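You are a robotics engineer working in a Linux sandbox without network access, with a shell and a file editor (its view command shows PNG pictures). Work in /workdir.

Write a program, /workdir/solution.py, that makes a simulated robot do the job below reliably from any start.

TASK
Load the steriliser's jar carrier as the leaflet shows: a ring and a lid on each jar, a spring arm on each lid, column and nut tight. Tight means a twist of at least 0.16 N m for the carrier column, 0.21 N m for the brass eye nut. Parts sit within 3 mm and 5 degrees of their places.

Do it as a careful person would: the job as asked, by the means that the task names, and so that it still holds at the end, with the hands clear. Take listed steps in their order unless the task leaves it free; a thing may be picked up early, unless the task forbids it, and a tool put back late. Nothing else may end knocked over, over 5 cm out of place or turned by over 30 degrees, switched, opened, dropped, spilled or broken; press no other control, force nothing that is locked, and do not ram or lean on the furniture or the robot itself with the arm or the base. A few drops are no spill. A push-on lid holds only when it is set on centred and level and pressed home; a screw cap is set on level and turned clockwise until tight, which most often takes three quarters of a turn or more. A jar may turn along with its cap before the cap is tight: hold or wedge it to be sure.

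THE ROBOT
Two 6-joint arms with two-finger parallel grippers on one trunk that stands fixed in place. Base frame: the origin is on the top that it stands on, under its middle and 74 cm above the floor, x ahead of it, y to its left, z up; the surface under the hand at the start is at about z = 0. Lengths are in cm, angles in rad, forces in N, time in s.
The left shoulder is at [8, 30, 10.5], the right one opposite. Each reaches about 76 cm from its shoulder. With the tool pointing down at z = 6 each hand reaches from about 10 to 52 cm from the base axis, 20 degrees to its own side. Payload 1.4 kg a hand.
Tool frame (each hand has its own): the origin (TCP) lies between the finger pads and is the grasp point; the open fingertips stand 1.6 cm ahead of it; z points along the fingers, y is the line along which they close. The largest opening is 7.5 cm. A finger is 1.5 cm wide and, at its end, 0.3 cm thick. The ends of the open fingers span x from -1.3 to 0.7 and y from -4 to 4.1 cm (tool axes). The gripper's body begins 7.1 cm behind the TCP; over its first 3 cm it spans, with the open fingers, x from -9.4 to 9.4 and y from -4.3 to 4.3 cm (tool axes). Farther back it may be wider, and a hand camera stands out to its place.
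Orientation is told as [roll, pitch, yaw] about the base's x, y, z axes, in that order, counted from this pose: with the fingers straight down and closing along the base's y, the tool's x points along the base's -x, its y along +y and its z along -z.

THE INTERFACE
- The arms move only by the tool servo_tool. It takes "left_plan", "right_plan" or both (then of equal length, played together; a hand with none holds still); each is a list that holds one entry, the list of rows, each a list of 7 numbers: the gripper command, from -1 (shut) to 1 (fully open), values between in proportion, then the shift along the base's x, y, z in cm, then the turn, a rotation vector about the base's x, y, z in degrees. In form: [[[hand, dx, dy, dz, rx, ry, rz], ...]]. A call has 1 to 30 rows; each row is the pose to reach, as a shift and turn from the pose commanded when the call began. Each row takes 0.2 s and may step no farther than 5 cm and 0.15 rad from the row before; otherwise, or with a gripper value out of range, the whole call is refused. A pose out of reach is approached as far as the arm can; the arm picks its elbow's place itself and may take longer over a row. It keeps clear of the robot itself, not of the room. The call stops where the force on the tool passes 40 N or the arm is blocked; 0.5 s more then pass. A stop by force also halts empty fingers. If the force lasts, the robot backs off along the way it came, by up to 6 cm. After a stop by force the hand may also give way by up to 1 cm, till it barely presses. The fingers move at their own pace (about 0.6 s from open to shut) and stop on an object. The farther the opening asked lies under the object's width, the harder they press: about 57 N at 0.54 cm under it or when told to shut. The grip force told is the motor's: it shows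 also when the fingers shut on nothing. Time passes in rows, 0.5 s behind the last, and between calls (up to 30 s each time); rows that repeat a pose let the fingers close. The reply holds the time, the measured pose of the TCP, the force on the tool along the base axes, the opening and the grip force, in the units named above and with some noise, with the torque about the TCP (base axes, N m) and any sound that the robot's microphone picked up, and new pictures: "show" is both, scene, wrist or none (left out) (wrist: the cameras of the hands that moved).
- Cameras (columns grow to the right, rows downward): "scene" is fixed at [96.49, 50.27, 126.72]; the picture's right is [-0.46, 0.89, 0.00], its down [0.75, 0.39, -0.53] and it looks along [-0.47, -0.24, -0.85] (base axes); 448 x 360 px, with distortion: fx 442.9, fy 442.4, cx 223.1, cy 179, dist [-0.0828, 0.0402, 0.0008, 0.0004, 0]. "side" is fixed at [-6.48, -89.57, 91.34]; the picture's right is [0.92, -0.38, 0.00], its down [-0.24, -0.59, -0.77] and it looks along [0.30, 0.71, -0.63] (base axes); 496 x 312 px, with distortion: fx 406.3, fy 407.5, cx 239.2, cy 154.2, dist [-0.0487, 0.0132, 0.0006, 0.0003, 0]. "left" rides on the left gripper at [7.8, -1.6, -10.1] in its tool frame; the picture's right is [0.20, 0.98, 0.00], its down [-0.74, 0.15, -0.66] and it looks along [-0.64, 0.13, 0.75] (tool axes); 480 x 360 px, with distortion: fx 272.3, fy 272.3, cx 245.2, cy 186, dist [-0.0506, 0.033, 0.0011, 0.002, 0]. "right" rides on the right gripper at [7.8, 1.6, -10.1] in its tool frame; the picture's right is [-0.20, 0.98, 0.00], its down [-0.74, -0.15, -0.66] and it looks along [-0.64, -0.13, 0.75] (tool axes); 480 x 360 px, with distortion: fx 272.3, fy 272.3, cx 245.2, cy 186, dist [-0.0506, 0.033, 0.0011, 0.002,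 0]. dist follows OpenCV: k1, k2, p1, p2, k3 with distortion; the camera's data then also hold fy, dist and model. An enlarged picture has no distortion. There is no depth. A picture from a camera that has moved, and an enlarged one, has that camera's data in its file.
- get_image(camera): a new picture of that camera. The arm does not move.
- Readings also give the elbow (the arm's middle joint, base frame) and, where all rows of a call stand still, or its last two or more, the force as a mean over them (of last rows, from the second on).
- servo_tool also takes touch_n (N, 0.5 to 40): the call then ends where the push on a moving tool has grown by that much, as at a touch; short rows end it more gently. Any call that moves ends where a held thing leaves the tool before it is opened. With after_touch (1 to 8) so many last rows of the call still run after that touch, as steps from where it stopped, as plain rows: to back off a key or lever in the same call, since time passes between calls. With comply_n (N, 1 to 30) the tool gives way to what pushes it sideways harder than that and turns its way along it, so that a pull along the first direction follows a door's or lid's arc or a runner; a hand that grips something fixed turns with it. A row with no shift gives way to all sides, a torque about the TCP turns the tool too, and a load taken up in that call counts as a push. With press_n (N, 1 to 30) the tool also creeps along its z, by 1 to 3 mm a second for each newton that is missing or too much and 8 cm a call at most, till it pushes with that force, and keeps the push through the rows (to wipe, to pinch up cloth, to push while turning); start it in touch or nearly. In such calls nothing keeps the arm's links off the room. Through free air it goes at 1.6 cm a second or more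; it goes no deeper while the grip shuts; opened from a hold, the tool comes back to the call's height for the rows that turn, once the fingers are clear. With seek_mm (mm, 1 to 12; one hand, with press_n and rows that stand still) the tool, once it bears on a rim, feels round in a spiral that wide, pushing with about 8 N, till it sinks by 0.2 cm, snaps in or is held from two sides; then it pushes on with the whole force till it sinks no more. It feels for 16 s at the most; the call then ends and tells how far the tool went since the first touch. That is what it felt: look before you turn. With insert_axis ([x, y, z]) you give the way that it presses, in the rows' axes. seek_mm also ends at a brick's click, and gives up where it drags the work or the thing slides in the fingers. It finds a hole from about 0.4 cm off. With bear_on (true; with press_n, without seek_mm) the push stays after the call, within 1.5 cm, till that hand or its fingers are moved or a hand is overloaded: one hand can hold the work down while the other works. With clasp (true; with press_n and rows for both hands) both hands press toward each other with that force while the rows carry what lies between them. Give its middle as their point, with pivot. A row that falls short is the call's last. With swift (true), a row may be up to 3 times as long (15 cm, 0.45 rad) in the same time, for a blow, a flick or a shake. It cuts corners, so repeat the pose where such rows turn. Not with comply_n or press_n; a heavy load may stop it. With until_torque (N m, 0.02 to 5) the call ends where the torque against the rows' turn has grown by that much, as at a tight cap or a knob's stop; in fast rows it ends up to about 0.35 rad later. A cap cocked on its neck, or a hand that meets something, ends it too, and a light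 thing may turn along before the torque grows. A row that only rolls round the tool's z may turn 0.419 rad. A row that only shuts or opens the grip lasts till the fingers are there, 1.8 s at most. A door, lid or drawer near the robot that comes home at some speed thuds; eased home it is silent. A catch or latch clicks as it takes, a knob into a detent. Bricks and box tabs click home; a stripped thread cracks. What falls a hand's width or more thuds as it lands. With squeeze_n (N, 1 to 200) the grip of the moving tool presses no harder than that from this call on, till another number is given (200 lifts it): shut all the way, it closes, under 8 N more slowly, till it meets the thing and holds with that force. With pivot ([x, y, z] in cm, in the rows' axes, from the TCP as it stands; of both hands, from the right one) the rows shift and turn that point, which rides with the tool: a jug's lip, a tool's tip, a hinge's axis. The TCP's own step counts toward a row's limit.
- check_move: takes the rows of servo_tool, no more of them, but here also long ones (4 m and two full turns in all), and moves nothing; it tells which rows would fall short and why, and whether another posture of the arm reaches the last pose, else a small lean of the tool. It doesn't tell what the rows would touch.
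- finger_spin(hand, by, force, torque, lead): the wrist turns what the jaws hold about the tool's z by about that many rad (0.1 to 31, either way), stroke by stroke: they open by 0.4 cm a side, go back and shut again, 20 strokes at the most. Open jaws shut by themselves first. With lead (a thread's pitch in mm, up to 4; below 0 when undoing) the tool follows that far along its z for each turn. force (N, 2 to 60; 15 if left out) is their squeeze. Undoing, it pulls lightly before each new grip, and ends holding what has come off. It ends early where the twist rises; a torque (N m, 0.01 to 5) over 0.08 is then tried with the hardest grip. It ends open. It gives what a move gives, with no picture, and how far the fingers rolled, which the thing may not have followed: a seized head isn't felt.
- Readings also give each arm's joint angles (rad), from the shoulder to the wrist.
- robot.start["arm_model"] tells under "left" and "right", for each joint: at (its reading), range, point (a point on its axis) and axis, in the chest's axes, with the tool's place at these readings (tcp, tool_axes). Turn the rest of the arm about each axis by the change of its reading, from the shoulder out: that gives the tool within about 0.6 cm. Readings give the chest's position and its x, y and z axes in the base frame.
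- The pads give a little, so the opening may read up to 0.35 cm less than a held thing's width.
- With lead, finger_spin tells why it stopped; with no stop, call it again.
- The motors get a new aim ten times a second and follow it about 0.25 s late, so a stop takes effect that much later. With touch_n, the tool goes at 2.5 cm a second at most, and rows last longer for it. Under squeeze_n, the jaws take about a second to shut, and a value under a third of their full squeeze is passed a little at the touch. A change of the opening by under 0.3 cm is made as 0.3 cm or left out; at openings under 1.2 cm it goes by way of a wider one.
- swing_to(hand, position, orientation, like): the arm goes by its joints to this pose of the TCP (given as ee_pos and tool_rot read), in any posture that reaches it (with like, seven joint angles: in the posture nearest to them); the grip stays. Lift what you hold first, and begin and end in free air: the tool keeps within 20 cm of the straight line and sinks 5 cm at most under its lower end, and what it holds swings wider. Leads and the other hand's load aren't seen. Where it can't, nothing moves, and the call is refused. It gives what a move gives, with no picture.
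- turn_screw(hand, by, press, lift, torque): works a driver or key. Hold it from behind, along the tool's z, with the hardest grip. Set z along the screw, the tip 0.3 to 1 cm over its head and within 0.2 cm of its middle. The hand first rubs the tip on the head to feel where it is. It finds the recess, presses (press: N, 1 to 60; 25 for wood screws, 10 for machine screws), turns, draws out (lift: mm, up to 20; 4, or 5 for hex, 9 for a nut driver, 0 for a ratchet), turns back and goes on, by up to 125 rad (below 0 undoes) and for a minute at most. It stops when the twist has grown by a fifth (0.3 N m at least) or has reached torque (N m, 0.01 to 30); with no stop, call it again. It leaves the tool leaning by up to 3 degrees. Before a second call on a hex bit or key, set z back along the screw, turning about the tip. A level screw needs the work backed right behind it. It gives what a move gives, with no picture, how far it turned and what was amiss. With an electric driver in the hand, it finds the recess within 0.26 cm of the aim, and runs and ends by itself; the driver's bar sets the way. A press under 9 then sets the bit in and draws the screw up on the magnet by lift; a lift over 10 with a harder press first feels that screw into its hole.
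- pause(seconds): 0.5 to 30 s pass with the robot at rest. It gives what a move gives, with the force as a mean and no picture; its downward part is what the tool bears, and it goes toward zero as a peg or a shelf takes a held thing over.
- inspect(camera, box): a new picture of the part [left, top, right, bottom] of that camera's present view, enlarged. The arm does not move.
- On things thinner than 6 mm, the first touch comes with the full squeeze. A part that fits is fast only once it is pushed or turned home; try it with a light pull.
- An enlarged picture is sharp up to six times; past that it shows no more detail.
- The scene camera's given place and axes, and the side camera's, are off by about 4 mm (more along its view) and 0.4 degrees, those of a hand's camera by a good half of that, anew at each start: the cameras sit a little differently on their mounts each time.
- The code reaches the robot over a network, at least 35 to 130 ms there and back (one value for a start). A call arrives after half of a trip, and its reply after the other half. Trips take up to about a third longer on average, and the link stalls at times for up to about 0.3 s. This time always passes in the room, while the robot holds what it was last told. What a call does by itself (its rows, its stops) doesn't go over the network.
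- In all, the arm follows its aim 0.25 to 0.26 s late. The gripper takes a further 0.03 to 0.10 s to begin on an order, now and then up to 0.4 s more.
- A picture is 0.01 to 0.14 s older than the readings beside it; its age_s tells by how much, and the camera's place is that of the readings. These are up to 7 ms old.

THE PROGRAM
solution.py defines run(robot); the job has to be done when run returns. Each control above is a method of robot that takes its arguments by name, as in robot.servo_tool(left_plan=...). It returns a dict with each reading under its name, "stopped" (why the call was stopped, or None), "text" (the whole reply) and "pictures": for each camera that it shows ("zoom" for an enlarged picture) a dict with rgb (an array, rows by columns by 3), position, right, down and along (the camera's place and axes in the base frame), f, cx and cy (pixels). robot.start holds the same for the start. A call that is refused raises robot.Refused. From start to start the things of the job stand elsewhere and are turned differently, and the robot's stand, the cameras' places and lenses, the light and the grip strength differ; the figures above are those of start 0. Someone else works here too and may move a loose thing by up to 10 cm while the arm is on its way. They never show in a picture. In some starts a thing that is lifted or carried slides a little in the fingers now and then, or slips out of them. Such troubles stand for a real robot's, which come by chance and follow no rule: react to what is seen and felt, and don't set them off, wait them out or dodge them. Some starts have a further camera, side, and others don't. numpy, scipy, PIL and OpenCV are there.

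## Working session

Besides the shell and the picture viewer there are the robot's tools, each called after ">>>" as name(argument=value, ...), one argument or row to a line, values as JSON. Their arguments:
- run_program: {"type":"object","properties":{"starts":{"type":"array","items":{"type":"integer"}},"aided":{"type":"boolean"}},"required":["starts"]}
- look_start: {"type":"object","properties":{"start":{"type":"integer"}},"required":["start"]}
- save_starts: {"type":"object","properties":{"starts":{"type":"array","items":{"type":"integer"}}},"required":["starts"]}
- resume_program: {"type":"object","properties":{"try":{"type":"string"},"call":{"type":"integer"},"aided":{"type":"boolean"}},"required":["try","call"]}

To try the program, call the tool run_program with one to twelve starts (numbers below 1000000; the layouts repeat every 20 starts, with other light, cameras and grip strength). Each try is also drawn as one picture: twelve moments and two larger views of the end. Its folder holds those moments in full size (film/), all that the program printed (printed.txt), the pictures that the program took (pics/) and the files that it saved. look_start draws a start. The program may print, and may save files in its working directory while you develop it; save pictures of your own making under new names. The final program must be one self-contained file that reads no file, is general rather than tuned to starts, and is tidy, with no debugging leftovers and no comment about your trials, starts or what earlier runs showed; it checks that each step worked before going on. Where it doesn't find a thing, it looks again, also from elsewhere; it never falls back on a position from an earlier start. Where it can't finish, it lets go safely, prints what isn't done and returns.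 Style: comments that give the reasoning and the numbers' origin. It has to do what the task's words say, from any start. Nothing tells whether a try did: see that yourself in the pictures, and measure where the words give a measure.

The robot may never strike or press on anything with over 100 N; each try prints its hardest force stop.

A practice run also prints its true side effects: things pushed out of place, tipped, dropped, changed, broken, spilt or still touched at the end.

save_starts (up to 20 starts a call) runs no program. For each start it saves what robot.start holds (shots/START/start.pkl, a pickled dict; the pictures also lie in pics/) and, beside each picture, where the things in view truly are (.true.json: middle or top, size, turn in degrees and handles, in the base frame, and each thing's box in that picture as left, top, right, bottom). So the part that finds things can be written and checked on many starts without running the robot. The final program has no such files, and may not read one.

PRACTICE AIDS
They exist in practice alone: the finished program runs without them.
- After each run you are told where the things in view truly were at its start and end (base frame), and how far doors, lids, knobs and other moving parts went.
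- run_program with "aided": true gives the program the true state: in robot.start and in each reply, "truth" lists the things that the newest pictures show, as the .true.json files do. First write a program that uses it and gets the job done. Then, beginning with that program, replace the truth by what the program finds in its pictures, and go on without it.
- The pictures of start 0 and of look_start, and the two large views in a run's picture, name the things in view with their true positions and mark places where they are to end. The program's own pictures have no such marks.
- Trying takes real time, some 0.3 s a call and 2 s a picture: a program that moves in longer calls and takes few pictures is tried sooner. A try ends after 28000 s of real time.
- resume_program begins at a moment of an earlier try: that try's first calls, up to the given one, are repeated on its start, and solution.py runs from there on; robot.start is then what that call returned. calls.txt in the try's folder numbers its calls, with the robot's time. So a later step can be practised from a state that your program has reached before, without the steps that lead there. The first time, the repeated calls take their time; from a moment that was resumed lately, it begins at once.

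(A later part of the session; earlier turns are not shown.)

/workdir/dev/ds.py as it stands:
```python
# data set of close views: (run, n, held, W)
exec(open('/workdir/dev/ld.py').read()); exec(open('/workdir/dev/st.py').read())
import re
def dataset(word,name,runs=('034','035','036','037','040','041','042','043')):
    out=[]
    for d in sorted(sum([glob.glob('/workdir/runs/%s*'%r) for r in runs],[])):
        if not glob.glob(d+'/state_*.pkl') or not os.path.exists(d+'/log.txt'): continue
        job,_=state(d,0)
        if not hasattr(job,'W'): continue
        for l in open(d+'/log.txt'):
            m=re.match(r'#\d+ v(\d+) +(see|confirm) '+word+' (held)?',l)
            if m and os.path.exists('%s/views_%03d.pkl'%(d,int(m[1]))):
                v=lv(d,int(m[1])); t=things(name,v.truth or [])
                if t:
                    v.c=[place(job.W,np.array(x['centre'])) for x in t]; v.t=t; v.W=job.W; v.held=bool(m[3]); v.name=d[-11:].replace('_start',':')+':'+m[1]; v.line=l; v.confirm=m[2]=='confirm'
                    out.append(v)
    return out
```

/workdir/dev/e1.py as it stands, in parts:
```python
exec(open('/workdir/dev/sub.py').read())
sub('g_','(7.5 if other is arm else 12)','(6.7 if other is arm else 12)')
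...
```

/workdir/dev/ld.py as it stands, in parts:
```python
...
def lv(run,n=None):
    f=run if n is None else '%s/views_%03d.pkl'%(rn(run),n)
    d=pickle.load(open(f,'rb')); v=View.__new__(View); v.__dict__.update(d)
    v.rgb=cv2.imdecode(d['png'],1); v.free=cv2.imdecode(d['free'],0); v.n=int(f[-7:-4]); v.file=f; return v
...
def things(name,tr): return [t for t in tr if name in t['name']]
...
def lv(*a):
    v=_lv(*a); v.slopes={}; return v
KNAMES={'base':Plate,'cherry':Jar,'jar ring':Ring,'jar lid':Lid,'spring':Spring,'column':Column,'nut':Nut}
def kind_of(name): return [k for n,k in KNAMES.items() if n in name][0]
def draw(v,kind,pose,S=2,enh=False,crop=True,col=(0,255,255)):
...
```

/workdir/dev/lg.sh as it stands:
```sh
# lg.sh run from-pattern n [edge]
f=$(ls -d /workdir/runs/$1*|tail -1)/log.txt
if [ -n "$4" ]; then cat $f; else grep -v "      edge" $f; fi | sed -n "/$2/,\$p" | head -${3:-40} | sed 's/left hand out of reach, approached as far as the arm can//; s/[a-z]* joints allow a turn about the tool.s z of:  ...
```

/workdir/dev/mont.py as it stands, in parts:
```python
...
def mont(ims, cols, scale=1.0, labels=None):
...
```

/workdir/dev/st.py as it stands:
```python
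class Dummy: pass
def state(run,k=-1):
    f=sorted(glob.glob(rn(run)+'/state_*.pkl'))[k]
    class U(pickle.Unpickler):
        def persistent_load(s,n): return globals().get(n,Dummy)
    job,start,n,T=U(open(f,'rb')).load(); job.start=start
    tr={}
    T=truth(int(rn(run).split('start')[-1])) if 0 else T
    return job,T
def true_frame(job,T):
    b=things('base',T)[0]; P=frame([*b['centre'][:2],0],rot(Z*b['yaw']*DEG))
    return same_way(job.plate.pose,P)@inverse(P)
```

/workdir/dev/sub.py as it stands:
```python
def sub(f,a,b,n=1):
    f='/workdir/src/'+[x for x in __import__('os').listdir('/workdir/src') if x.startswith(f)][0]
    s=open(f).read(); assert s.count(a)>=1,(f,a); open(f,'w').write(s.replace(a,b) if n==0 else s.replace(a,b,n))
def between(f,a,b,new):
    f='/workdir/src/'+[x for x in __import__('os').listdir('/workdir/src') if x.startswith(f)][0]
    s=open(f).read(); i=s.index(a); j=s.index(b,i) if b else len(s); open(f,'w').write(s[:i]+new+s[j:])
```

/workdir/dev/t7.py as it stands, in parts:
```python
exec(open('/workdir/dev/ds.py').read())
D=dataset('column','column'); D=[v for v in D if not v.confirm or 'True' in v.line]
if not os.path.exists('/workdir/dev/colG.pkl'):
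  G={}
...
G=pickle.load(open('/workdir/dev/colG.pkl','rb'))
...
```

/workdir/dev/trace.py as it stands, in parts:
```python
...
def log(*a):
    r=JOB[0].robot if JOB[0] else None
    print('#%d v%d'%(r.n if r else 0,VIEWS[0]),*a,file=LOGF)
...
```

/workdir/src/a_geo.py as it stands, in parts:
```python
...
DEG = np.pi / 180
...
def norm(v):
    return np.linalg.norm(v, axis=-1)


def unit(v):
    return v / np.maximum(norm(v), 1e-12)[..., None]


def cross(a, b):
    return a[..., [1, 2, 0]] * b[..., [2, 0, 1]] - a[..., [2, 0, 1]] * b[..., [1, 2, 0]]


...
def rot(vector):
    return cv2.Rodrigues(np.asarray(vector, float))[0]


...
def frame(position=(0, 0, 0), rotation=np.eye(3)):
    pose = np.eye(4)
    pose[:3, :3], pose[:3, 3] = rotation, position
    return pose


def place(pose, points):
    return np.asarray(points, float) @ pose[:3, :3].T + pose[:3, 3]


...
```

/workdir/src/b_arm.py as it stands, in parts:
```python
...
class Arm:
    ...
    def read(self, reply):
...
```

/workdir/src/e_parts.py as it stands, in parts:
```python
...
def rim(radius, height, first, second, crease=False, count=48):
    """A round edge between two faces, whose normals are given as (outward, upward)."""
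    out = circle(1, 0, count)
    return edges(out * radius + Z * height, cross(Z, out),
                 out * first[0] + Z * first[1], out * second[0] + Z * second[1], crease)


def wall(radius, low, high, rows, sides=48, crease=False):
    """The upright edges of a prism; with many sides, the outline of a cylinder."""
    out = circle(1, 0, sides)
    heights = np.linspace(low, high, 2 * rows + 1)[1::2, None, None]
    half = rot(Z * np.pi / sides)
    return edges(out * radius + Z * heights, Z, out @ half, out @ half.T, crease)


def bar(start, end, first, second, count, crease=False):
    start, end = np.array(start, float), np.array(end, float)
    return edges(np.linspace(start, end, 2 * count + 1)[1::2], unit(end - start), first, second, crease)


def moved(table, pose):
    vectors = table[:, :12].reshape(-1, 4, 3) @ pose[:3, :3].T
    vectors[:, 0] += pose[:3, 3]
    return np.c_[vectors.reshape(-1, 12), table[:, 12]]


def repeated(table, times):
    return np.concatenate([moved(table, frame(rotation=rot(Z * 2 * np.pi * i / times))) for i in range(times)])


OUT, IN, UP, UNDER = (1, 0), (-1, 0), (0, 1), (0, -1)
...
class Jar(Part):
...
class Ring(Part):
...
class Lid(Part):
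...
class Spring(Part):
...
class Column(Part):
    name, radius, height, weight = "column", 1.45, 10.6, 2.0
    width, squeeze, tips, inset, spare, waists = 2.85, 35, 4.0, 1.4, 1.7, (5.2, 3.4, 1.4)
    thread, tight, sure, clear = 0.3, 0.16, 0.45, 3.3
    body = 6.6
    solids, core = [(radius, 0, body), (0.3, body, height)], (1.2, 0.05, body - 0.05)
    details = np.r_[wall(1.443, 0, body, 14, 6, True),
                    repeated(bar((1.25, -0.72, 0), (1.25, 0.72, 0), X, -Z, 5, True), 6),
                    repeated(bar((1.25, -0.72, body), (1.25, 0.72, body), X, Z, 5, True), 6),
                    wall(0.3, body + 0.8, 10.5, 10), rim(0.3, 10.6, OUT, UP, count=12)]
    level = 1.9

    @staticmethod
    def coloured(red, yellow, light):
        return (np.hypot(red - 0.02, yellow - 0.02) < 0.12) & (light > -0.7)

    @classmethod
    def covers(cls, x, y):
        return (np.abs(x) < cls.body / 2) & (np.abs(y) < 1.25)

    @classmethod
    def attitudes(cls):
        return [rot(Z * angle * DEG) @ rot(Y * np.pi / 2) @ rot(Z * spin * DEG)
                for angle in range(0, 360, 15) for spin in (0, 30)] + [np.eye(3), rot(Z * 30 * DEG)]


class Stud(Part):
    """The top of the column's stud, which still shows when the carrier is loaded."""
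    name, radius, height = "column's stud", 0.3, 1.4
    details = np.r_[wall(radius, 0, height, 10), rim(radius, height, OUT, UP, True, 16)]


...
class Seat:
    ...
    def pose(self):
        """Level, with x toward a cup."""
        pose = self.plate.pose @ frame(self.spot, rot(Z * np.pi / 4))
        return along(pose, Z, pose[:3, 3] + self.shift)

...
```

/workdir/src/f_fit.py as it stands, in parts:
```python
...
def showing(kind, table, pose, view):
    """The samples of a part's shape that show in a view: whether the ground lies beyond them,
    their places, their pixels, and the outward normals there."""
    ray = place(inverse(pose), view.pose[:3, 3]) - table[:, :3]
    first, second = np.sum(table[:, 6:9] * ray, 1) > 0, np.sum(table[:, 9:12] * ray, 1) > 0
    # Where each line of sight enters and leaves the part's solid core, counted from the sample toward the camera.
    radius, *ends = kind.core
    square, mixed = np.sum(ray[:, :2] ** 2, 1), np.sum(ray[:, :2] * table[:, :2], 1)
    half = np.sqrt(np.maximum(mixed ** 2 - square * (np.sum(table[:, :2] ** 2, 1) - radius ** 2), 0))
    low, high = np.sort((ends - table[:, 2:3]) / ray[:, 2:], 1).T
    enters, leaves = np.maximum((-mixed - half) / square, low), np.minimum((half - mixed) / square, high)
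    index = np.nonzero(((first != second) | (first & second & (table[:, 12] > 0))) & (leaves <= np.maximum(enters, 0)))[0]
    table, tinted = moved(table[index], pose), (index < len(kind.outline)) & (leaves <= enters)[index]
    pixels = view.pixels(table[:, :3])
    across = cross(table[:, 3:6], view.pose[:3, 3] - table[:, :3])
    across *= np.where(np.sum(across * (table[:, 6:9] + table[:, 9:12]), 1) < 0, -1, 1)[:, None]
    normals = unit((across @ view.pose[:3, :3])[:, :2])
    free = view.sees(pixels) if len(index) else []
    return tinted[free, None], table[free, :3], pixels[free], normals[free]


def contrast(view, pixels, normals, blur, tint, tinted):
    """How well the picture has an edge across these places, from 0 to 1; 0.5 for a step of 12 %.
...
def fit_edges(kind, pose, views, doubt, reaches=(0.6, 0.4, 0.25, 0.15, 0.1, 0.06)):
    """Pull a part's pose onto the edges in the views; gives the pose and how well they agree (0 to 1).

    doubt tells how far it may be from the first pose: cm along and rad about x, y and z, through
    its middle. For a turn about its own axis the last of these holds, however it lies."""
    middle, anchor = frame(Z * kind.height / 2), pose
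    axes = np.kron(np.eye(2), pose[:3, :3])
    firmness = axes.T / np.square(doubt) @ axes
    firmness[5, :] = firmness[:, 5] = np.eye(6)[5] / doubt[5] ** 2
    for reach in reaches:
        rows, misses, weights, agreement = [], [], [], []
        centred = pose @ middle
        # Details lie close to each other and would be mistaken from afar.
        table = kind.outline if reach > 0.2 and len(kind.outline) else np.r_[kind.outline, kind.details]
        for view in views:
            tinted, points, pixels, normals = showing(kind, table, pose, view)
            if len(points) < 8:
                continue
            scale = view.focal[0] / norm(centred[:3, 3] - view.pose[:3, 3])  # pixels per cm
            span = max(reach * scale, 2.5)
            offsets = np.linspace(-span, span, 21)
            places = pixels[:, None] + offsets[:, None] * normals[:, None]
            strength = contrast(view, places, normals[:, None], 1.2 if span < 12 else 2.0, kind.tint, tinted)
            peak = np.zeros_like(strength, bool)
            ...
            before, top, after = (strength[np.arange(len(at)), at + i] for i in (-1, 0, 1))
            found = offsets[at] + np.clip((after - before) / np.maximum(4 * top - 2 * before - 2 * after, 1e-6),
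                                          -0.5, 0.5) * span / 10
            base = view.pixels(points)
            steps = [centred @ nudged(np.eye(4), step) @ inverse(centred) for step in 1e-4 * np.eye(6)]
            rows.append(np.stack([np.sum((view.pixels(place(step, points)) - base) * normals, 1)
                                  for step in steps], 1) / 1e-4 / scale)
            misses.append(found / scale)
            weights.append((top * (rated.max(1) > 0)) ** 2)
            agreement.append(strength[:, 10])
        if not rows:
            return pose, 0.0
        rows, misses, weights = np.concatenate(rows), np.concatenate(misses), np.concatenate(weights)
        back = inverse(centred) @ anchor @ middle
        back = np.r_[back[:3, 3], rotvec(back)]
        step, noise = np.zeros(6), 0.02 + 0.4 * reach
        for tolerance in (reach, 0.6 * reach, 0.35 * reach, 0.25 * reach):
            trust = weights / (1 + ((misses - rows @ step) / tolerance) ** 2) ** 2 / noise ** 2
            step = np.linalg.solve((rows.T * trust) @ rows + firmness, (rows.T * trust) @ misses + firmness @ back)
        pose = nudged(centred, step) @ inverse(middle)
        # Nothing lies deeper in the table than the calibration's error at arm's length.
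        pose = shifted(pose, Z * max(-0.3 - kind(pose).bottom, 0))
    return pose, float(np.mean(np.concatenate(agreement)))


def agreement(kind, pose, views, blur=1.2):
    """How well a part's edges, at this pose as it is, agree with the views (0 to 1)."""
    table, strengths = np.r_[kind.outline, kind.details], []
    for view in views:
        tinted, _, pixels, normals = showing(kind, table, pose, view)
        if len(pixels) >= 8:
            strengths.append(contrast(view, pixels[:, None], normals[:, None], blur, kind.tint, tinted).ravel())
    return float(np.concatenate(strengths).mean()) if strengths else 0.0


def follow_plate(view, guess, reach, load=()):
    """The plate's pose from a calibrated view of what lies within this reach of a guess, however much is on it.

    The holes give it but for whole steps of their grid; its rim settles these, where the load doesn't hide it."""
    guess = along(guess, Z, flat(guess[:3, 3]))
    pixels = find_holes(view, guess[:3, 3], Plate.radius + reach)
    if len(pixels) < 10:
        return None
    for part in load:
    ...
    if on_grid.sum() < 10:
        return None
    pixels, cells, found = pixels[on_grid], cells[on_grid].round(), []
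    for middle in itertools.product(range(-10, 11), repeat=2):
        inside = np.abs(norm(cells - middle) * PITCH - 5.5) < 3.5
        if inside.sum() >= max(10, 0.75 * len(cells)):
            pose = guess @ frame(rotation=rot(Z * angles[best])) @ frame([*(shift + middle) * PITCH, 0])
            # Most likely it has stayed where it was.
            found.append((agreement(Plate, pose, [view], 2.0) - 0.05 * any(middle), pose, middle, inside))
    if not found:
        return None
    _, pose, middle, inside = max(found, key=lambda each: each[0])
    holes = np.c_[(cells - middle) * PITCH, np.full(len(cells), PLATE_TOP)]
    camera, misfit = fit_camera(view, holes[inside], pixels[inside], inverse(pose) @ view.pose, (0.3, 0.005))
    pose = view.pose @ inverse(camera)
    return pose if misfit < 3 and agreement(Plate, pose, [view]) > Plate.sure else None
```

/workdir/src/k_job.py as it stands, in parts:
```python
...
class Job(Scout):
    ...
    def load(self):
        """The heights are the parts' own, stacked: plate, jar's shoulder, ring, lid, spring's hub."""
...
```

View /workdir/v/a.png

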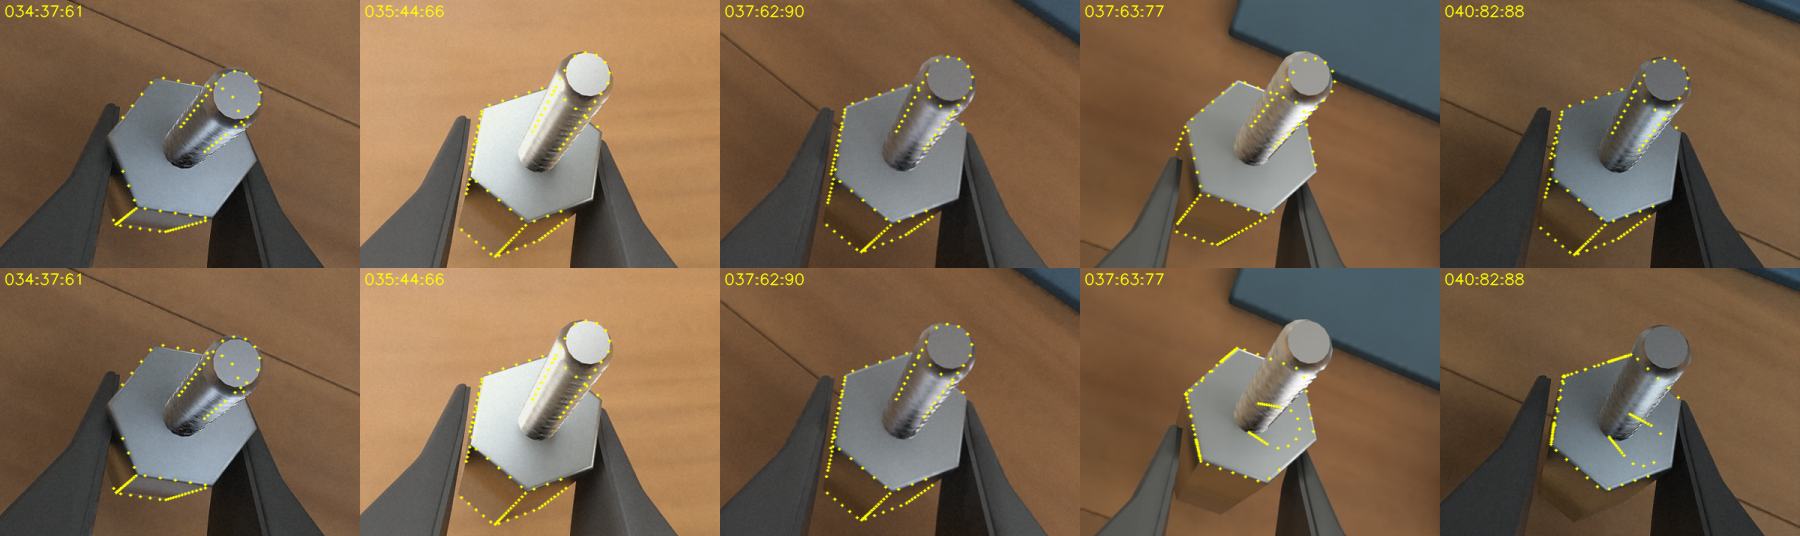

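```bash
cd /workdir; cat > /tmp/e.py <<'E'
exec(open('/workdir/dev/sub.py').read())
sub('f_','''    their places, their pixels, and the outward normals there."""''','''    their places, their pixels, the outward normals there, and how long they look (0 to 1)."""''')
sub('f_','''    across = cross(table[:, 3:6], view.pose[:3, 3] - table[:, :3])
''','''    across = cross(table[:, 3:6], unit(view.pose[:3, 3] - table[:, :3]))
''')
sub('f_','pixels[free], normals[free]\n','pixels[free], normals[free], norm(across[free])\n')
sub('f_','tinted, points, pixels, normals = showing','tinted, points, pixels, normals, lengths = showing')
sub('f_','''            weights.append((top * (rated.max(1) > 0)) ** 2)
            agreement.append(strength[:, 10])
''','''            weights.append(lengths * (top * (rated.max(1) > 0)) ** 2)
            score += [lengths @ strength[:, 10], lengths.sum()]
''')
sub('f_','rows, misses, weights, agreement = [], [], [], []','rows, misses, weights, score = [], [], [], np.zeros(2)')
sub('f_','return pose, float(np.mean(np.concatenate(agreement)))','return pose, score[0] / score[1]')
between('f_','def agreement(','def follow_plate','''def agreement(kind, pose, view, blur=1.2):
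    """How well a part's edges, at this pose as it is, agree with a view (0 to 1)."""
    tinted, _, pixels, normals, lengths = showing(kind, np.r_[kind.outline, kind.details], pose, view)
    if len(pixels) < 8:
        return 0.0
    return np.average(contrast(view, pixels[:, None], normals[:, None], blur, kind.tint, tinted)[:, 0], weights=lengths)


''')
sub('f_','agreement(Plate, pose, [view], 2.0)','agreement(Plate, pose, view, 2.0)')
sub('f_','agreement(Plate, pose, [view])','agreement(Plate, pose, view)')
E
python3 /tmp/e.py; grep -n "agreement(" src/*.py; sed -i -E 's/(agreement\([^;]*),\[(v|LAST\[0\])\]/\1,\2/g' dev/trace.py dev/t4.py dev/t7.py; grep -n "agreement(" dev/trace.py dev/t4.py dev/t7.py | cut -c1-220
cat > dev/t9.py <<'E'
exec(open('/workdir/dev/ds.py').read())
D=dataset('column','column'); G=pickle.load(open('/workdir/dev/colG.pkl','rb'))
D=[v for i,v in enumerate(D) if v.name in G and G[v.name][1]>.45 and i%6==0]; print(len(D))
def build(r,lo,hi,tr,tz):
    body=6.6
    Column.details = np.r_[wall(1.443, 0, body, 14, 6, True), repeated(bar((1.25, -0.72, 0), (1.25, 0.72, 0), X, -Z, 5, True), 6), repeated(bar((1.25, -0.72, body), (1.25, 0.72, body), X, Z, 5, True), 6),
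                    wall(r, lo, hi, 10), rim(tr, tz, OUT, UP, True, count=12)]
def f(p):
    build(*p); return np.mean([fit_edges(Column,G[v.name][0],[v],[.1]*3+[.015,.015,.03],(0.15,0.1,0.06))[1] for v in D])
for r in (.3,.33,.36,.38,.4,.42,.45): print(r,f([r,7.4,10.5,.3,10.6]))
for r in (.24,.27,.3,.33,.36,.4): print(r,[round(f([.38,7.4,10.5,r,z]),3) for z in (10.5,10.6,10.7)])
E
python3 dev/t9.py
```

```text
src/f_fit.py:95:def agreement(kind, pose, view, blur=1.2):
src/f_fit.py:130:            found.append((agreement(Plate, pose, view, 2.0) - 0.05 * any(middle), pose, middle, inside))
src/f_fit.py:137:    return pose if misfit < 3 and agreement(Plate, pose, view) > Plate.sure else None
dev/trace.py:26:    sc=agreement(type(part),part.pose,LAST[0])
dev/trace.py:32:traced(Scout,'observe_seat',None,lambda s,x,r,a,seat:seat.under and log('   under',seat.shift,'%.2f'%agreement(type(seat.under),shifted(seat.under.pose,seat.shift),LAST[0]),near_truth(s,type(seat.under)(s
dev/trace.py:40:traced(Scout,'observe_plate',lambda s,a:s.plate.pose,lambda s,x,r,a:log('   plate',r,s.plate.pose[:3,3]-x[:3,3],'%.1fdeg'%(rotvec(s.plate.pose@inverse(x))[2]/DEG),'%.2f'%agreement(Plate,s.plate.pose,LAST[
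dev/trace.py:41:traced(Scout,'confirm',lambda s,p,v:p.middle,lambda s,x,r,p,v:log('  confirm',p.name,r,'%.2f'%agreement(type(p),p.pose,LAST[0]),p.middle,'moved %.1f'%norm(p.middle-x),'tilt %.1f'%tilt(p),near_truth(s,p)))
dev/t4.py:20:    s=agreement(Nut,p.pose,v); v.slopes={}
dev/t7.py:26:    s=agreement(Column,p.pose,v); v.slopes={}
76
0.3 0.6708569147645395
0.33 0.6709043556692846
0.36 0.6735691226723638
0.38 0.6744793037716614
0.4 0.6710333279302565
0.42 0.6617308143121228
0.45 0.6388011256267608
0.24 [np.float64(0.654), np.float64(0.665), np.float64(0.662)]
0.27 [np.float64(0.656), np.float64(0.674), np.float64(0.673)]
0.3 [np.float64(0.66), np.float64(0.674), np.float64(0.677)]
0.33 [np.float64(0.66), np.float64(0.669), np.float64(0.663)]
0.36 [np.float64(0.662), np.float64(0.665), np.float64(0.653)]
0.4 [np.float64(0.665), np.float64(0.658), np.float64(0.646)]
```

```bash
cd /workdir; cat > /tmp/e.py <<'E'
exec(open('/workdir/dev/sub.py').read())
sub('e_','wall(0.3, body + 0.8, 10.5, 10), rim(0.3, 10.6, OUT, UP, count=12)]','wall(0.39, body + 0.8, 10.5, 10), rim(0.3, 10.6, OUT, UP, True, 12)]')
sub('e_','[(radius, 0, body), (0.3, body, height)]','[(radius, 0, body), (0.4, body, height)]')
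E
python3 /tmp/e.py; rm dev/colG.pkl
cat > dev/t10.py <<'E'
exec(open('/workdir/dev/ld.py').read()); exec(open('/workdir/dev/st.py').read())
import re
S=[]
for d in sorted(glob.glob('/workdir/runs/040*')+glob.glob('/workdir/runs/037*')):
    L=open(d+'/log.txt').read()
    if 'FILL 14' not in L: continue
    job,_=state(d,0)
    for m in list(re.finditer(r'v(\d+) +under',L.split('FILL 14')[1]))[:8:2]:
        v=lv(d,int(m[1])); t=things('column',v.truth)
        if t: v.p=frame(place(job.W,np.array(t[0]['centre']))+Z*(5.3-1.4)); v.name=d[-2:]+':'+m[1]; S.append(v)
print(len(S)); ims=[];L=[]
for r,top in ((.3,1.4),(.35,1.3),(.39,1.3),(.42,1.3)):
    Stud.details=np.r_[wall(r,0,top,10),rim(.3,1.4,OUT,UP,True,16)]
    F=[fit_edges(Stud,v.p,[v],[.2]*3+[.003]*3,(.3,.2,.15,.1,.06)) for v in S]
    e=np.array([f[0][:3,3]-v.p[:3,3] for f,v in zip(F,S)]); print(r,np.percentile([f[1] for f in F],[0,10,50]),e.mean(0),e.std(0))
    if r in(.3,.39): ims+=[draw(v,Stud,f[0],.8) for f,v in list(zip(F,S))[::3][:16]]; L+=[v.name for v in S[::3][:16]]
cv2.imwrite('/workdir/v/a.png',mont(ims,8,1,L))
E
ulimit -v 3000000; (timeout 400 python3 dev/t7.py 0 | sed 's/np.float64//g' > /tmp/o1 & (timeout 200 python3 dev/t10.py; timeout 300 python3 dev/t4.py track| sed 's/np.float64//g') > /tmp/o2 2>&1; wait); cat /tmp/o1 /tmp/o2
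```

```text
lieend False 13 ok 1.00 score [0.52 0.54 0.58] pos [0.36 0.42 0.46] tilt [0.5 1.2 1.4] axis [0.3 0.8 0.8]
lieend True 9 ok 1.00 score [0.48 0.5  0.6 ] pos [0.29 0.56 0.66] tilt [0.5 2.7 9.3] axis [0.5 4.2 9.8]
lieside False 194 ok 0.98 score [0.13 0.42 0.75] pos [0.2  0.37 0.6 ] tilt [0.7 1.6 3.2] axis [0.8 1.8 4.1]
lieside True 28 ok 1.00 score [0.48 0.56 0.69] pos [0.24 0.37 0.46] tilt [0.6 1.6 3.1] axis [0.6 1.8 4.7]
standend False 27 ok 1.00 score [0.55 0.57 0.62] pos [0.32 0.44 0.5 ] tilt [0.5 0.9 1.1] axis [0.3 0.5 0.6]
standend True 11 ok 1.00 score [0.57 0.58 0.64] pos [0.29 0.43 0.45] tilt [0.2 0.6 0.7] axis [0.2 0.7 1.2]
standside False 103 ok 1.00 score [0.48 0.51 0.62] pos [0.24 0.41 0.48] tilt [0.6 2.1 3.3] axis [0.3 2.  3.3]
standside True 88 ok 1.00 score [0.43 0.54 0.63] pos [0.2  0.37 0.48] tilt [0.6 1.1 1.7] axis [0.6 1.3 2.1]
[('034:37:60', (0.48), (0.37), (0.5), 9)]
34
0.3 [0.35 0.41 0.52] [ 0.03 -0.    0.02] [0.04 0.04 0.02]
0.35 [0.42 0.46 0.58] [ 0.03 -0.    0.02] [0.03 0.05 0.02]
0.39 [0.64 0.68 0.76] [ 0.03 -0.01  0.03] [0.03 0.05 0.02]
0.42 [0.55 0.61 0.7 ] [ 0.04 -0.01  0.01] [0.03 0.06 0.02]
stand False 73 ok 1.00 score [0.46 0.52 0.6 ] pos [0.16 0.24 0.39] tilt [0.8 2.5 4.5] axis [0.6 2.4 4.5]
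stand True 103 ok 1.00 score [0.42 0.51 0.58] pos [0.16 0.39 0.66] tilt [0.8 2.4 4.9] axis [1.5 3.2 6. ]
side False 64 ok 0.98 score [0.   0.51 0.6 ] pos [0.24 0.49 0.61] tilt [0.9 2.7 4.7] axis [1.1 2.9 5.9]
side True 13 ok 1.00 score [0.49 0.51 0.59] pos [0.24 0.47 0.52] tilt [1.  2.5 2.7] axis [1.9 2.4 3. ]
end False 36 ok 1.00 score [0.35 0.44 0.52] pos [0.27 0.44 0.95] tilt [0.6 2.3 3.4] axis [1.  2.6 6.8]
end True 17 ok 1.00 score [0.42 0.48 0.56] pos [0.21 0.6  0.78] tilt [0.9 4.6 7.6] axis [2.  5.1 8.5]
[('035:39:207', (0.49), (0.8), 8), ('040:68:215', (0.46), (0.9), 3)]
```

View /workdir/v/a.png

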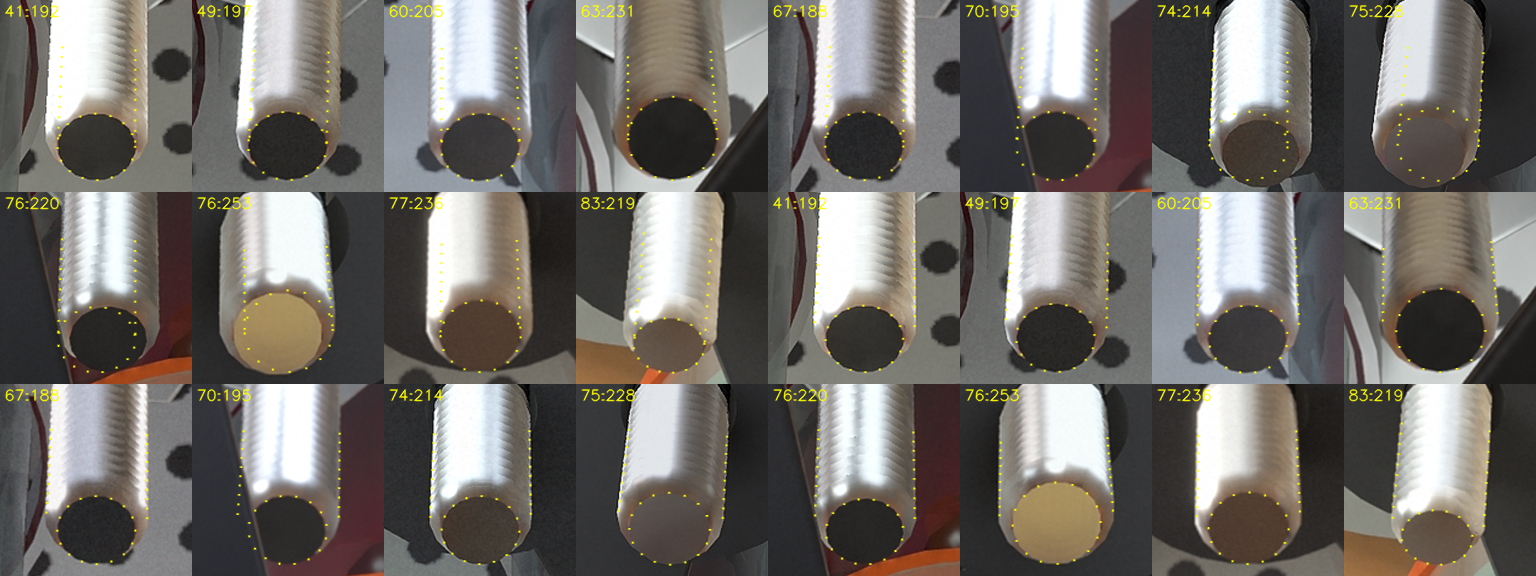

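```bash
cd /workdir; cat > /tmp/e.py <<'E'
exec(open('/workdir/dev/sub.py').read())
sub('e_','''    name, radius, height = "column's stud", 0.3, 1.4
    details = np.r_[wall(radius, 0, height, 10), rim(radius, height, OUT, UP, True, 16)]''','''    name, radius, height, sure = "column's stud", 0.39, 1.4, 0.4
    details = np.r_[wall(radius, 0, 1.3, 10), rim(0.3, height, OUT, UP, True, 16)]''')
E
python3 /tmp/e.py
cat > dev/t11.py <<'E'
exec(open('/workdir/dev/ds.py').read())
kind=globals()[sys.argv[1]]; name={Jar:'cherry',Ring:'jar ring',Lid:'jar lid',Spring:'spring'}[kind]
D=dataset(kind.name,name,('040',)); D=D[::max(1,len(D)//60)]; E=[]
for v in D:
    i=np.argmin([norm(v.pixels(c)-v.size/2) for c in v.c]); t,c=v.t[i],v.c[i]
    if t.get('tilt',0)>3: continue
    p=frame(c-Z*kind.height/2,v.W[:3,:3]@rot(Z*t['yaw']*DEG))
    v.p,s=fit_edges(kind,p,[v],[.2]*3+[.02]*3); v.c0=c
    if s>kind.sure and norm(kind(v.p).middle-c)<.6: E.append(v)
print(kind.name,len(D),len(E))
def jar(fr,f0,f1,r,z0,sh,nk,top):
    Jar.outline = np.r_[rim(fr, f0, (0.87, -0.5), UNDER), wall(fr, f0, f1, 10), rim(fr, f1, (0.87, -0.5), UP)]
    Jar.details = np.r_[rim(r, z0, OUT, UNDER), wall(r, 0, sh, 14), rim(r, sh, OUT, UP), rim(nk, top, OUT, UP), wall(nk, sh, top, 3)]
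def ring(R,r,z0,z1): Ring.outline = np.r_[rim(R, z0, OUT, UNDER), rim(R, z1, OUT, UP), rim(r, z0, IN, UNDER), rim(r, z1, IN, UP)]
def lid(r,z0,z1,r1,h1,r2,h2,r3,h3):
    Lid.outline = np.r_[rim(r, z0, OUT, UNDER), rim(r, z1, OUT, UP)]
    Lid.details = np.r_[rim(r1, h1, OUT, UP, True), rim(r2, h2, OUT, UNDER), rim(r3, h3, OUT, UP, True, 24)]
def spring(w,z0,z1,pr,pd,hr,hz,ir):
    Spring.outline = repeated(np.r_[bar((1.9, w, z1), (5.4, w, z1), Y, Z, 8), bar((1.9, -w, z1), (5.4, -w, z1), -Y, Z, 8), bar((1.9, w, z0), (5.4, w, z0), Y, -Z, 8), bar((1.9, -w, z0), (5.4, -w, z0), -Y, -Z, 8),
        moved(np.r_[rim(pr, z1, OUT, UP, count=18), rim(pr, z0, OUT, UNDER, count=18)], frame(pd * X))], 4)
    Spring.details = np.r_[rim(hr, hz, OUT, UP, True, 32), rim(ir, hz, IN, UP, True, 16)]
build,p={Jar:(jar,[2.33,.5,4.8,2.7,.15,6,2,7]),Ring:(ring,[2.8,2.1,0,.3]),Lid:(lid,[2.7,0,1.04,2.13,.8,2.3,0,1.31,1.22]),Spring:(spring,[.56,0,.28,1.07,6.4,1.4,1.4,.44])}[kind]
def f(p):
    build(*p); return np.mean([fit_edges(kind,v.p,[v],[.07]*3+[.015]*3,(0.15,0.1,0.06))[1] for v in E])
p=np.array(p,float); b=f(p); print(p,b)
for st in(.1,.04,.02):
    for i in range(len(p)):
        for s in(st,-st):
            while True:
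                q=p.copy(); q[i]+=s; x=f(q)
                if x>b+3e-4: p,b=q,x
                else: break
    print(p,b,flush=True)
build(*p); cv2.imwrite('/workdir/v/%s.png'%kind.name,mont([draw(v,kind,fit_edges(kind,v.p,[v],[.07]*3+[.015]*3,(0.15,0.1,0.06))[0],1.3) for v in E[::len(E)//5][:5]],5,1,['']*5))
E
ulimit -v 1900000; ( (for k in Jar Ring; do timeout 250 python3 dev/t11.py $k; done) > /tmp/o1 2>&1 & (for k in Lid Spring; do timeout 250 python3 dev/t11.py $k; done) > /tmp/o2 2>&1; wait); cat /tmp/o1 /tmp/o2; python3 -c "
import cv2,numpy as np
cv2.imwrite('/workdir/v/a.png',np.vstack([cv2.imread('/workdir/v/%s.png'%n) for n in('jar','ring','lid','spring')]))"
```

```text
jar 70 65
[2.33 0.5  4.8  2.7  0.15 6.   2.   7.  ] 0.4650341680871238
[2.33 0.5  4.7  2.7  0.15 6.1  2.   7.  ] 0.47790000664136245
[2.33 0.5  4.78 2.7  0.23 6.1  2.04 6.96] 0.4936978442568012
[2.31 0.5  4.8  2.7  0.23 6.1  2.04 6.96] 0.49554148255298813
ring 72 58
[2.8 2.1 0.  0.3] 0.8364035399206126
[2.8 2.1 0.  0.3] 0.8364035399206126
[2.8  2.1  0.04 0.3 ] 0.8373742364925217
[2.8  2.1  0.02 0.3 ] 0.8378623304090148
lid 66 63
[2.7  0.   1.04 2.13 0.8  2.3  0.   1.31 1.22] 0.39944499336915446
[2.7  0.   1.04 2.13 0.8  2.3  0.   1.31 1.22] 0.39944499336915446
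[2.7  0.   1.08 2.13 0.8  2.26 0.   1.31 1.22] 0.4085941945067936
[2.68 0.   1.1  2.13 0.8  2.26 0.   1.31 1.22] 0.4106588633129588
spring 79 59
[0.56 0.   0.28 1.07 6.4  1.4  1.4  0.44] 0.5759613519573908
[0.56 0.   0.28 1.07 6.4  1.4  1.5  0.44] 0.5788921090957355
[0.56 0.   0.28 1.07 6.4  1.4  1.46 0.44] 0.5803611166201228
[0.56 0.   0.28 1.07 6.38 1.4  1.46 0.44] 0.5812985318378399
```

View /workdir/v/a.png

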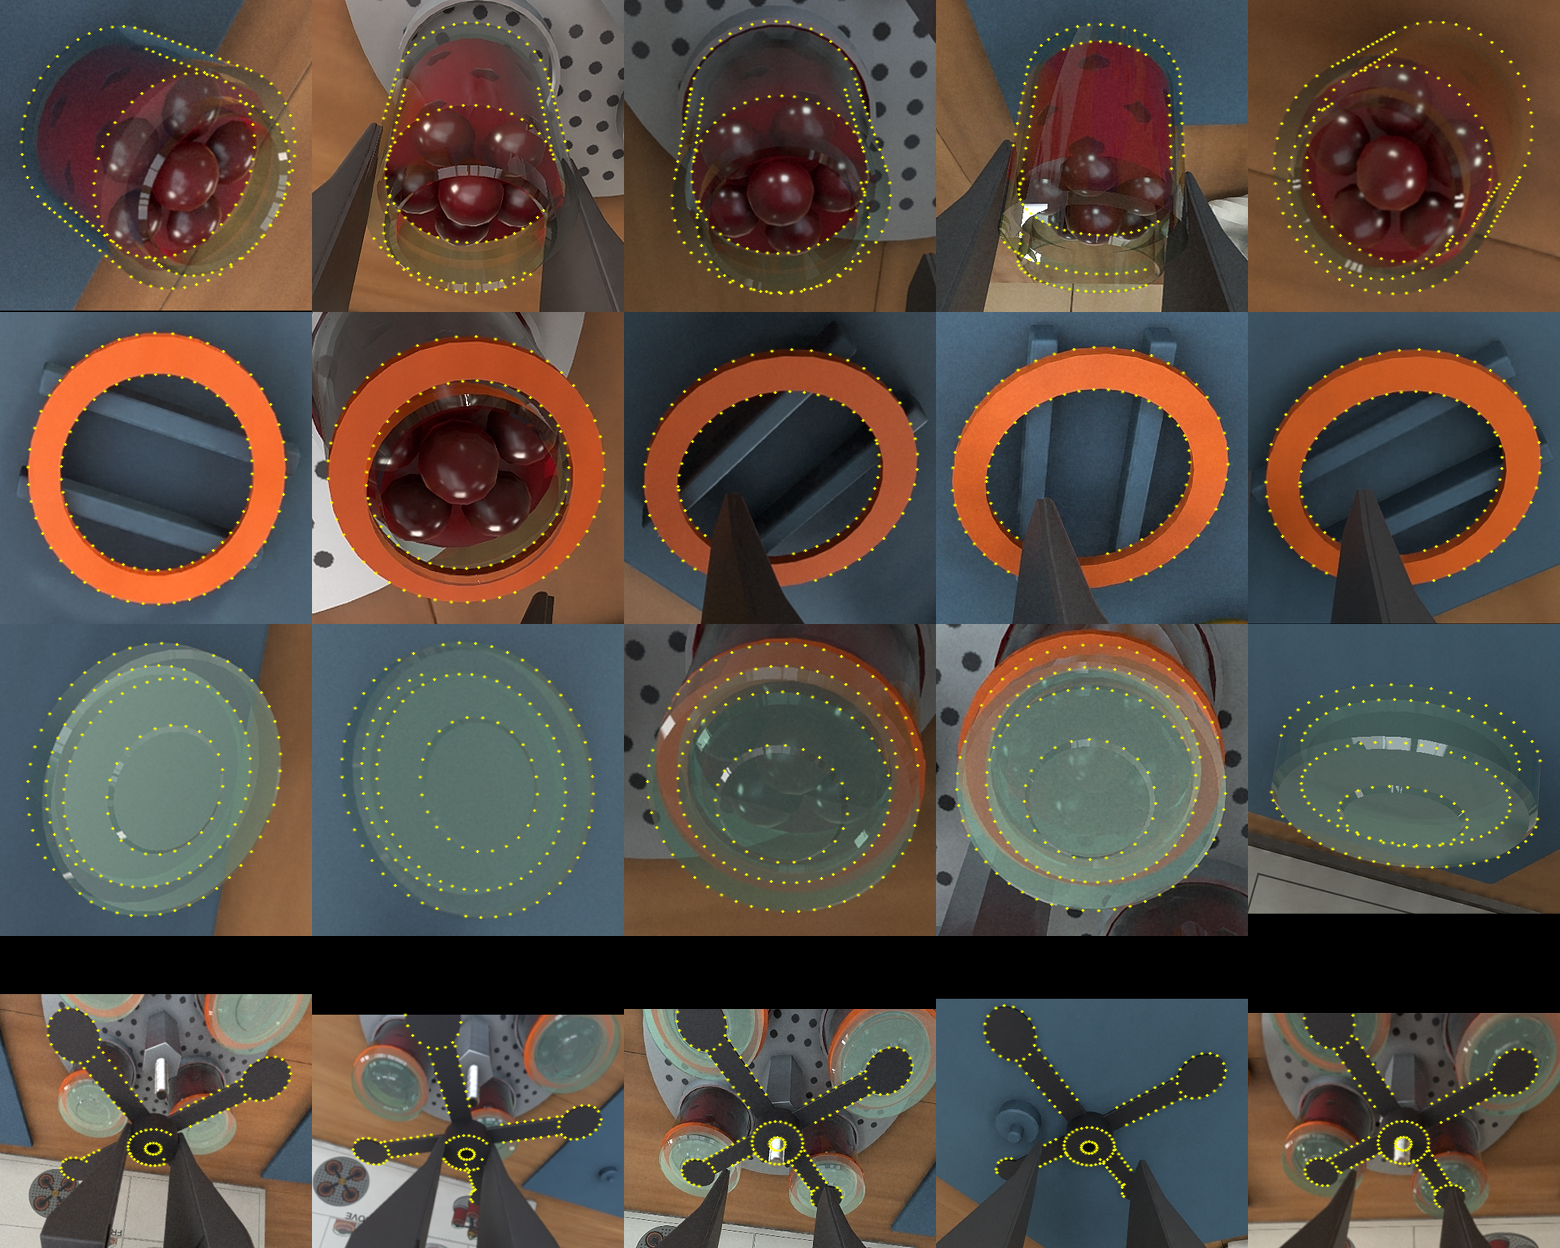

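```bash
cd /workdir; grep -n '!!' runs/040_start73/log.txt | head -3; bash dev/lg.sh 040_start73 "FILL" 400 e | grep -B14 -m1 '!!'; echo; echo == 75;  bash dev/lg.sh 040_start75 "FILL" 900 | grep -B7 -A3 '!!' | head -90
```

```text
40:#157 v65 !! line_up Lost the column is not where it was
273:#556 v151 !! take Lost the ring is not where it was
289:#589 v160 !! line_up Lost the ring is not where it was
#136 v60 took True w 2.46 [-.12 .1 .35]
#136 v60 set down column
#139 v61 see column held True .69 moved [-.11 .12 .06] 1.9deg tilt 1.2 err [.29 .24 .07] tt 1
#141 v61 edge [-0. .4 .4] z 6.06 [1.1 1.1 -1.7]
#146 v62 see column True .61 moved [-.26 .05 .02] 1.5deg tilt 1.5 err [.24 .32 .02] tt 0
#146 v62 take left column [12.24 56.55 5.32] lean 0 tool z [.02 -.02 -1.]
#149 v63 see column True .51 moved [-.02 -.03 -.06] 1.7deg tilt .7 err [.22 .29 -.04] tt 0
#151 v64 see column True .51 moved [-.08 .05 .02] .4deg tilt 1.0 err [.14 .34 -.02] tt 0
#153 v64 edge [.1 .5 .8] z 5.66 [-.3 -.1 .6]
#154 v64 shut w 2.73 gf 31.6 miss [-.01 .04 .08] F [-.3 -.1 .6] [.1 -.2 0.] dt 1.8
#156 v65 see column held True .53 moved [.06 -.02 -2.22] 1.9deg tilt 1.1 err [.28 .34 .22] tt 0
#156 v65 took True w 2.44 [-.15 .11 2.3]
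#156 v65 put column
#157 v65 [servo_tool stopped: stopped in row 3 (left hand): the held thing left the tool; the commanded pose is now the measured one]
#157 v65 !! line_up Lost the column is not where it was

== 75
#513 v132 see ring True .77 moved [.17 -.03 -.01] .8deg tilt .8 err [.06 -.07 -.08] tt 0
#513 v132 check ring True off [.16 -.02 .04] [-.61 -.46 -0.]
#513 v132 FILL 9 ring t=976.0
#513 v132 take left ring [26.26 -24.02 1.8] lean 30 tool z [.25 -.45 -.86]
#516 v133 see ring True .87 moved [.04 .07 .25] .9deg tilt .6 err [.27 .06 .24] tt 0
#519 v134 see ring True .87 moved [-.1 -.05 .02] .1deg tilt .7 err [.16 .01 .26] tt 0
#525 v134 shut w .0 gf 11.5 miss [.15 -.33 .66] F [-2.7 7.6 -2.3] [-1.7 4.5 -.5] dt 1.9
#528 v134 !! take Lost the ring is not where it was
#528 v134 SEARCH ring [26.2 -24. 2.06]
#543 v140 confirm ring True .86 [26.29 -24.02 1.77] moved .4 tilt 1.4 err [.16 -.02 -.03] tt 0
#543 v140 take left ring [26.29 -24.02 1.77] lean 30 tool z [-.14 -.5 -.86]
--
#634 v165 see lid True .40 moved [-.05 -.1 .17] 1.2deg tilt .8 err [.11 -.09 .11] tt 0
#636 v166 see lid True .38 moved [-0. .01 .01] .2deg tilt 1.1 err [.11 -.08 .11] tt 0
#642 v166 shut w 5.3 gf 10.0 miss [.05 .07 -.15] F [-1. 2.5 -.3] [-1.5 .7 -.5] dt 2.8
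#644 v167 see lid held True .27 moved [-.02 .05 .02] .1deg tilt 1.1 err [.09 -.03 .2] tt 0
#644 v167 took True w 5.3 [.03 .03 -.19]
#644 v167 put lid
#647 v168 plate False [0. 0. 0.] .0deg .33
#648 v169 !! observe_seat Lost the carrier base is not where it was
#648 v169 SEARCH carrier base [20.76 12.41 1.]
#650 v170 put lid
#653 v171 plate False [0. 0. 0.] .0deg .31
--
#944 v250 see eye nut held True .46 moved [.03 .01 -.01] .5deg tilt .5 err [-.19 .32 .32] tt 5
#954 v251 plate True [-.02 -.01 .01] -.0deg .77
#955 v252 under [-.02 .03 -.02] .39 
#956 v253 see eye nut held True .45 moved [0. .01 .01] .2deg tilt .1 err [-.2 .21 .27] tt 6
#963 v253 lowered False [.1 -.03 2.8] [-.3 .6 -1.9]
#963 v253 set down eye nut
#965 v254 see eye nut held True .44 moved [-.02 .15 -.21] 2.4deg tilt 2.6 err [.23 .52 .48] tt 5
#969 v254 !! set_down Failed something lies where the eye nut was to be set down
#969 v254 set down eye nut
#971 v255 see eye nut held True .45 moved [-.01 -.01 -.05] .3deg tilt .8 err [.06 .42 .46] tt 6
#975 v255 !! set_down Failed something lies where the eye nut was to be set down
#975 v255 set down eye nut
#977 v256 see eye nut held True .40 moved [.01 -.02 -.02] .5deg tilt .5 err [-.27 .37 .38] tt 6
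#984 v257 see eye nut True .42 moved [-.08 -.19 .17] 1.6deg tilt 1.6 err [-.04 .16 .17] tt 0
```

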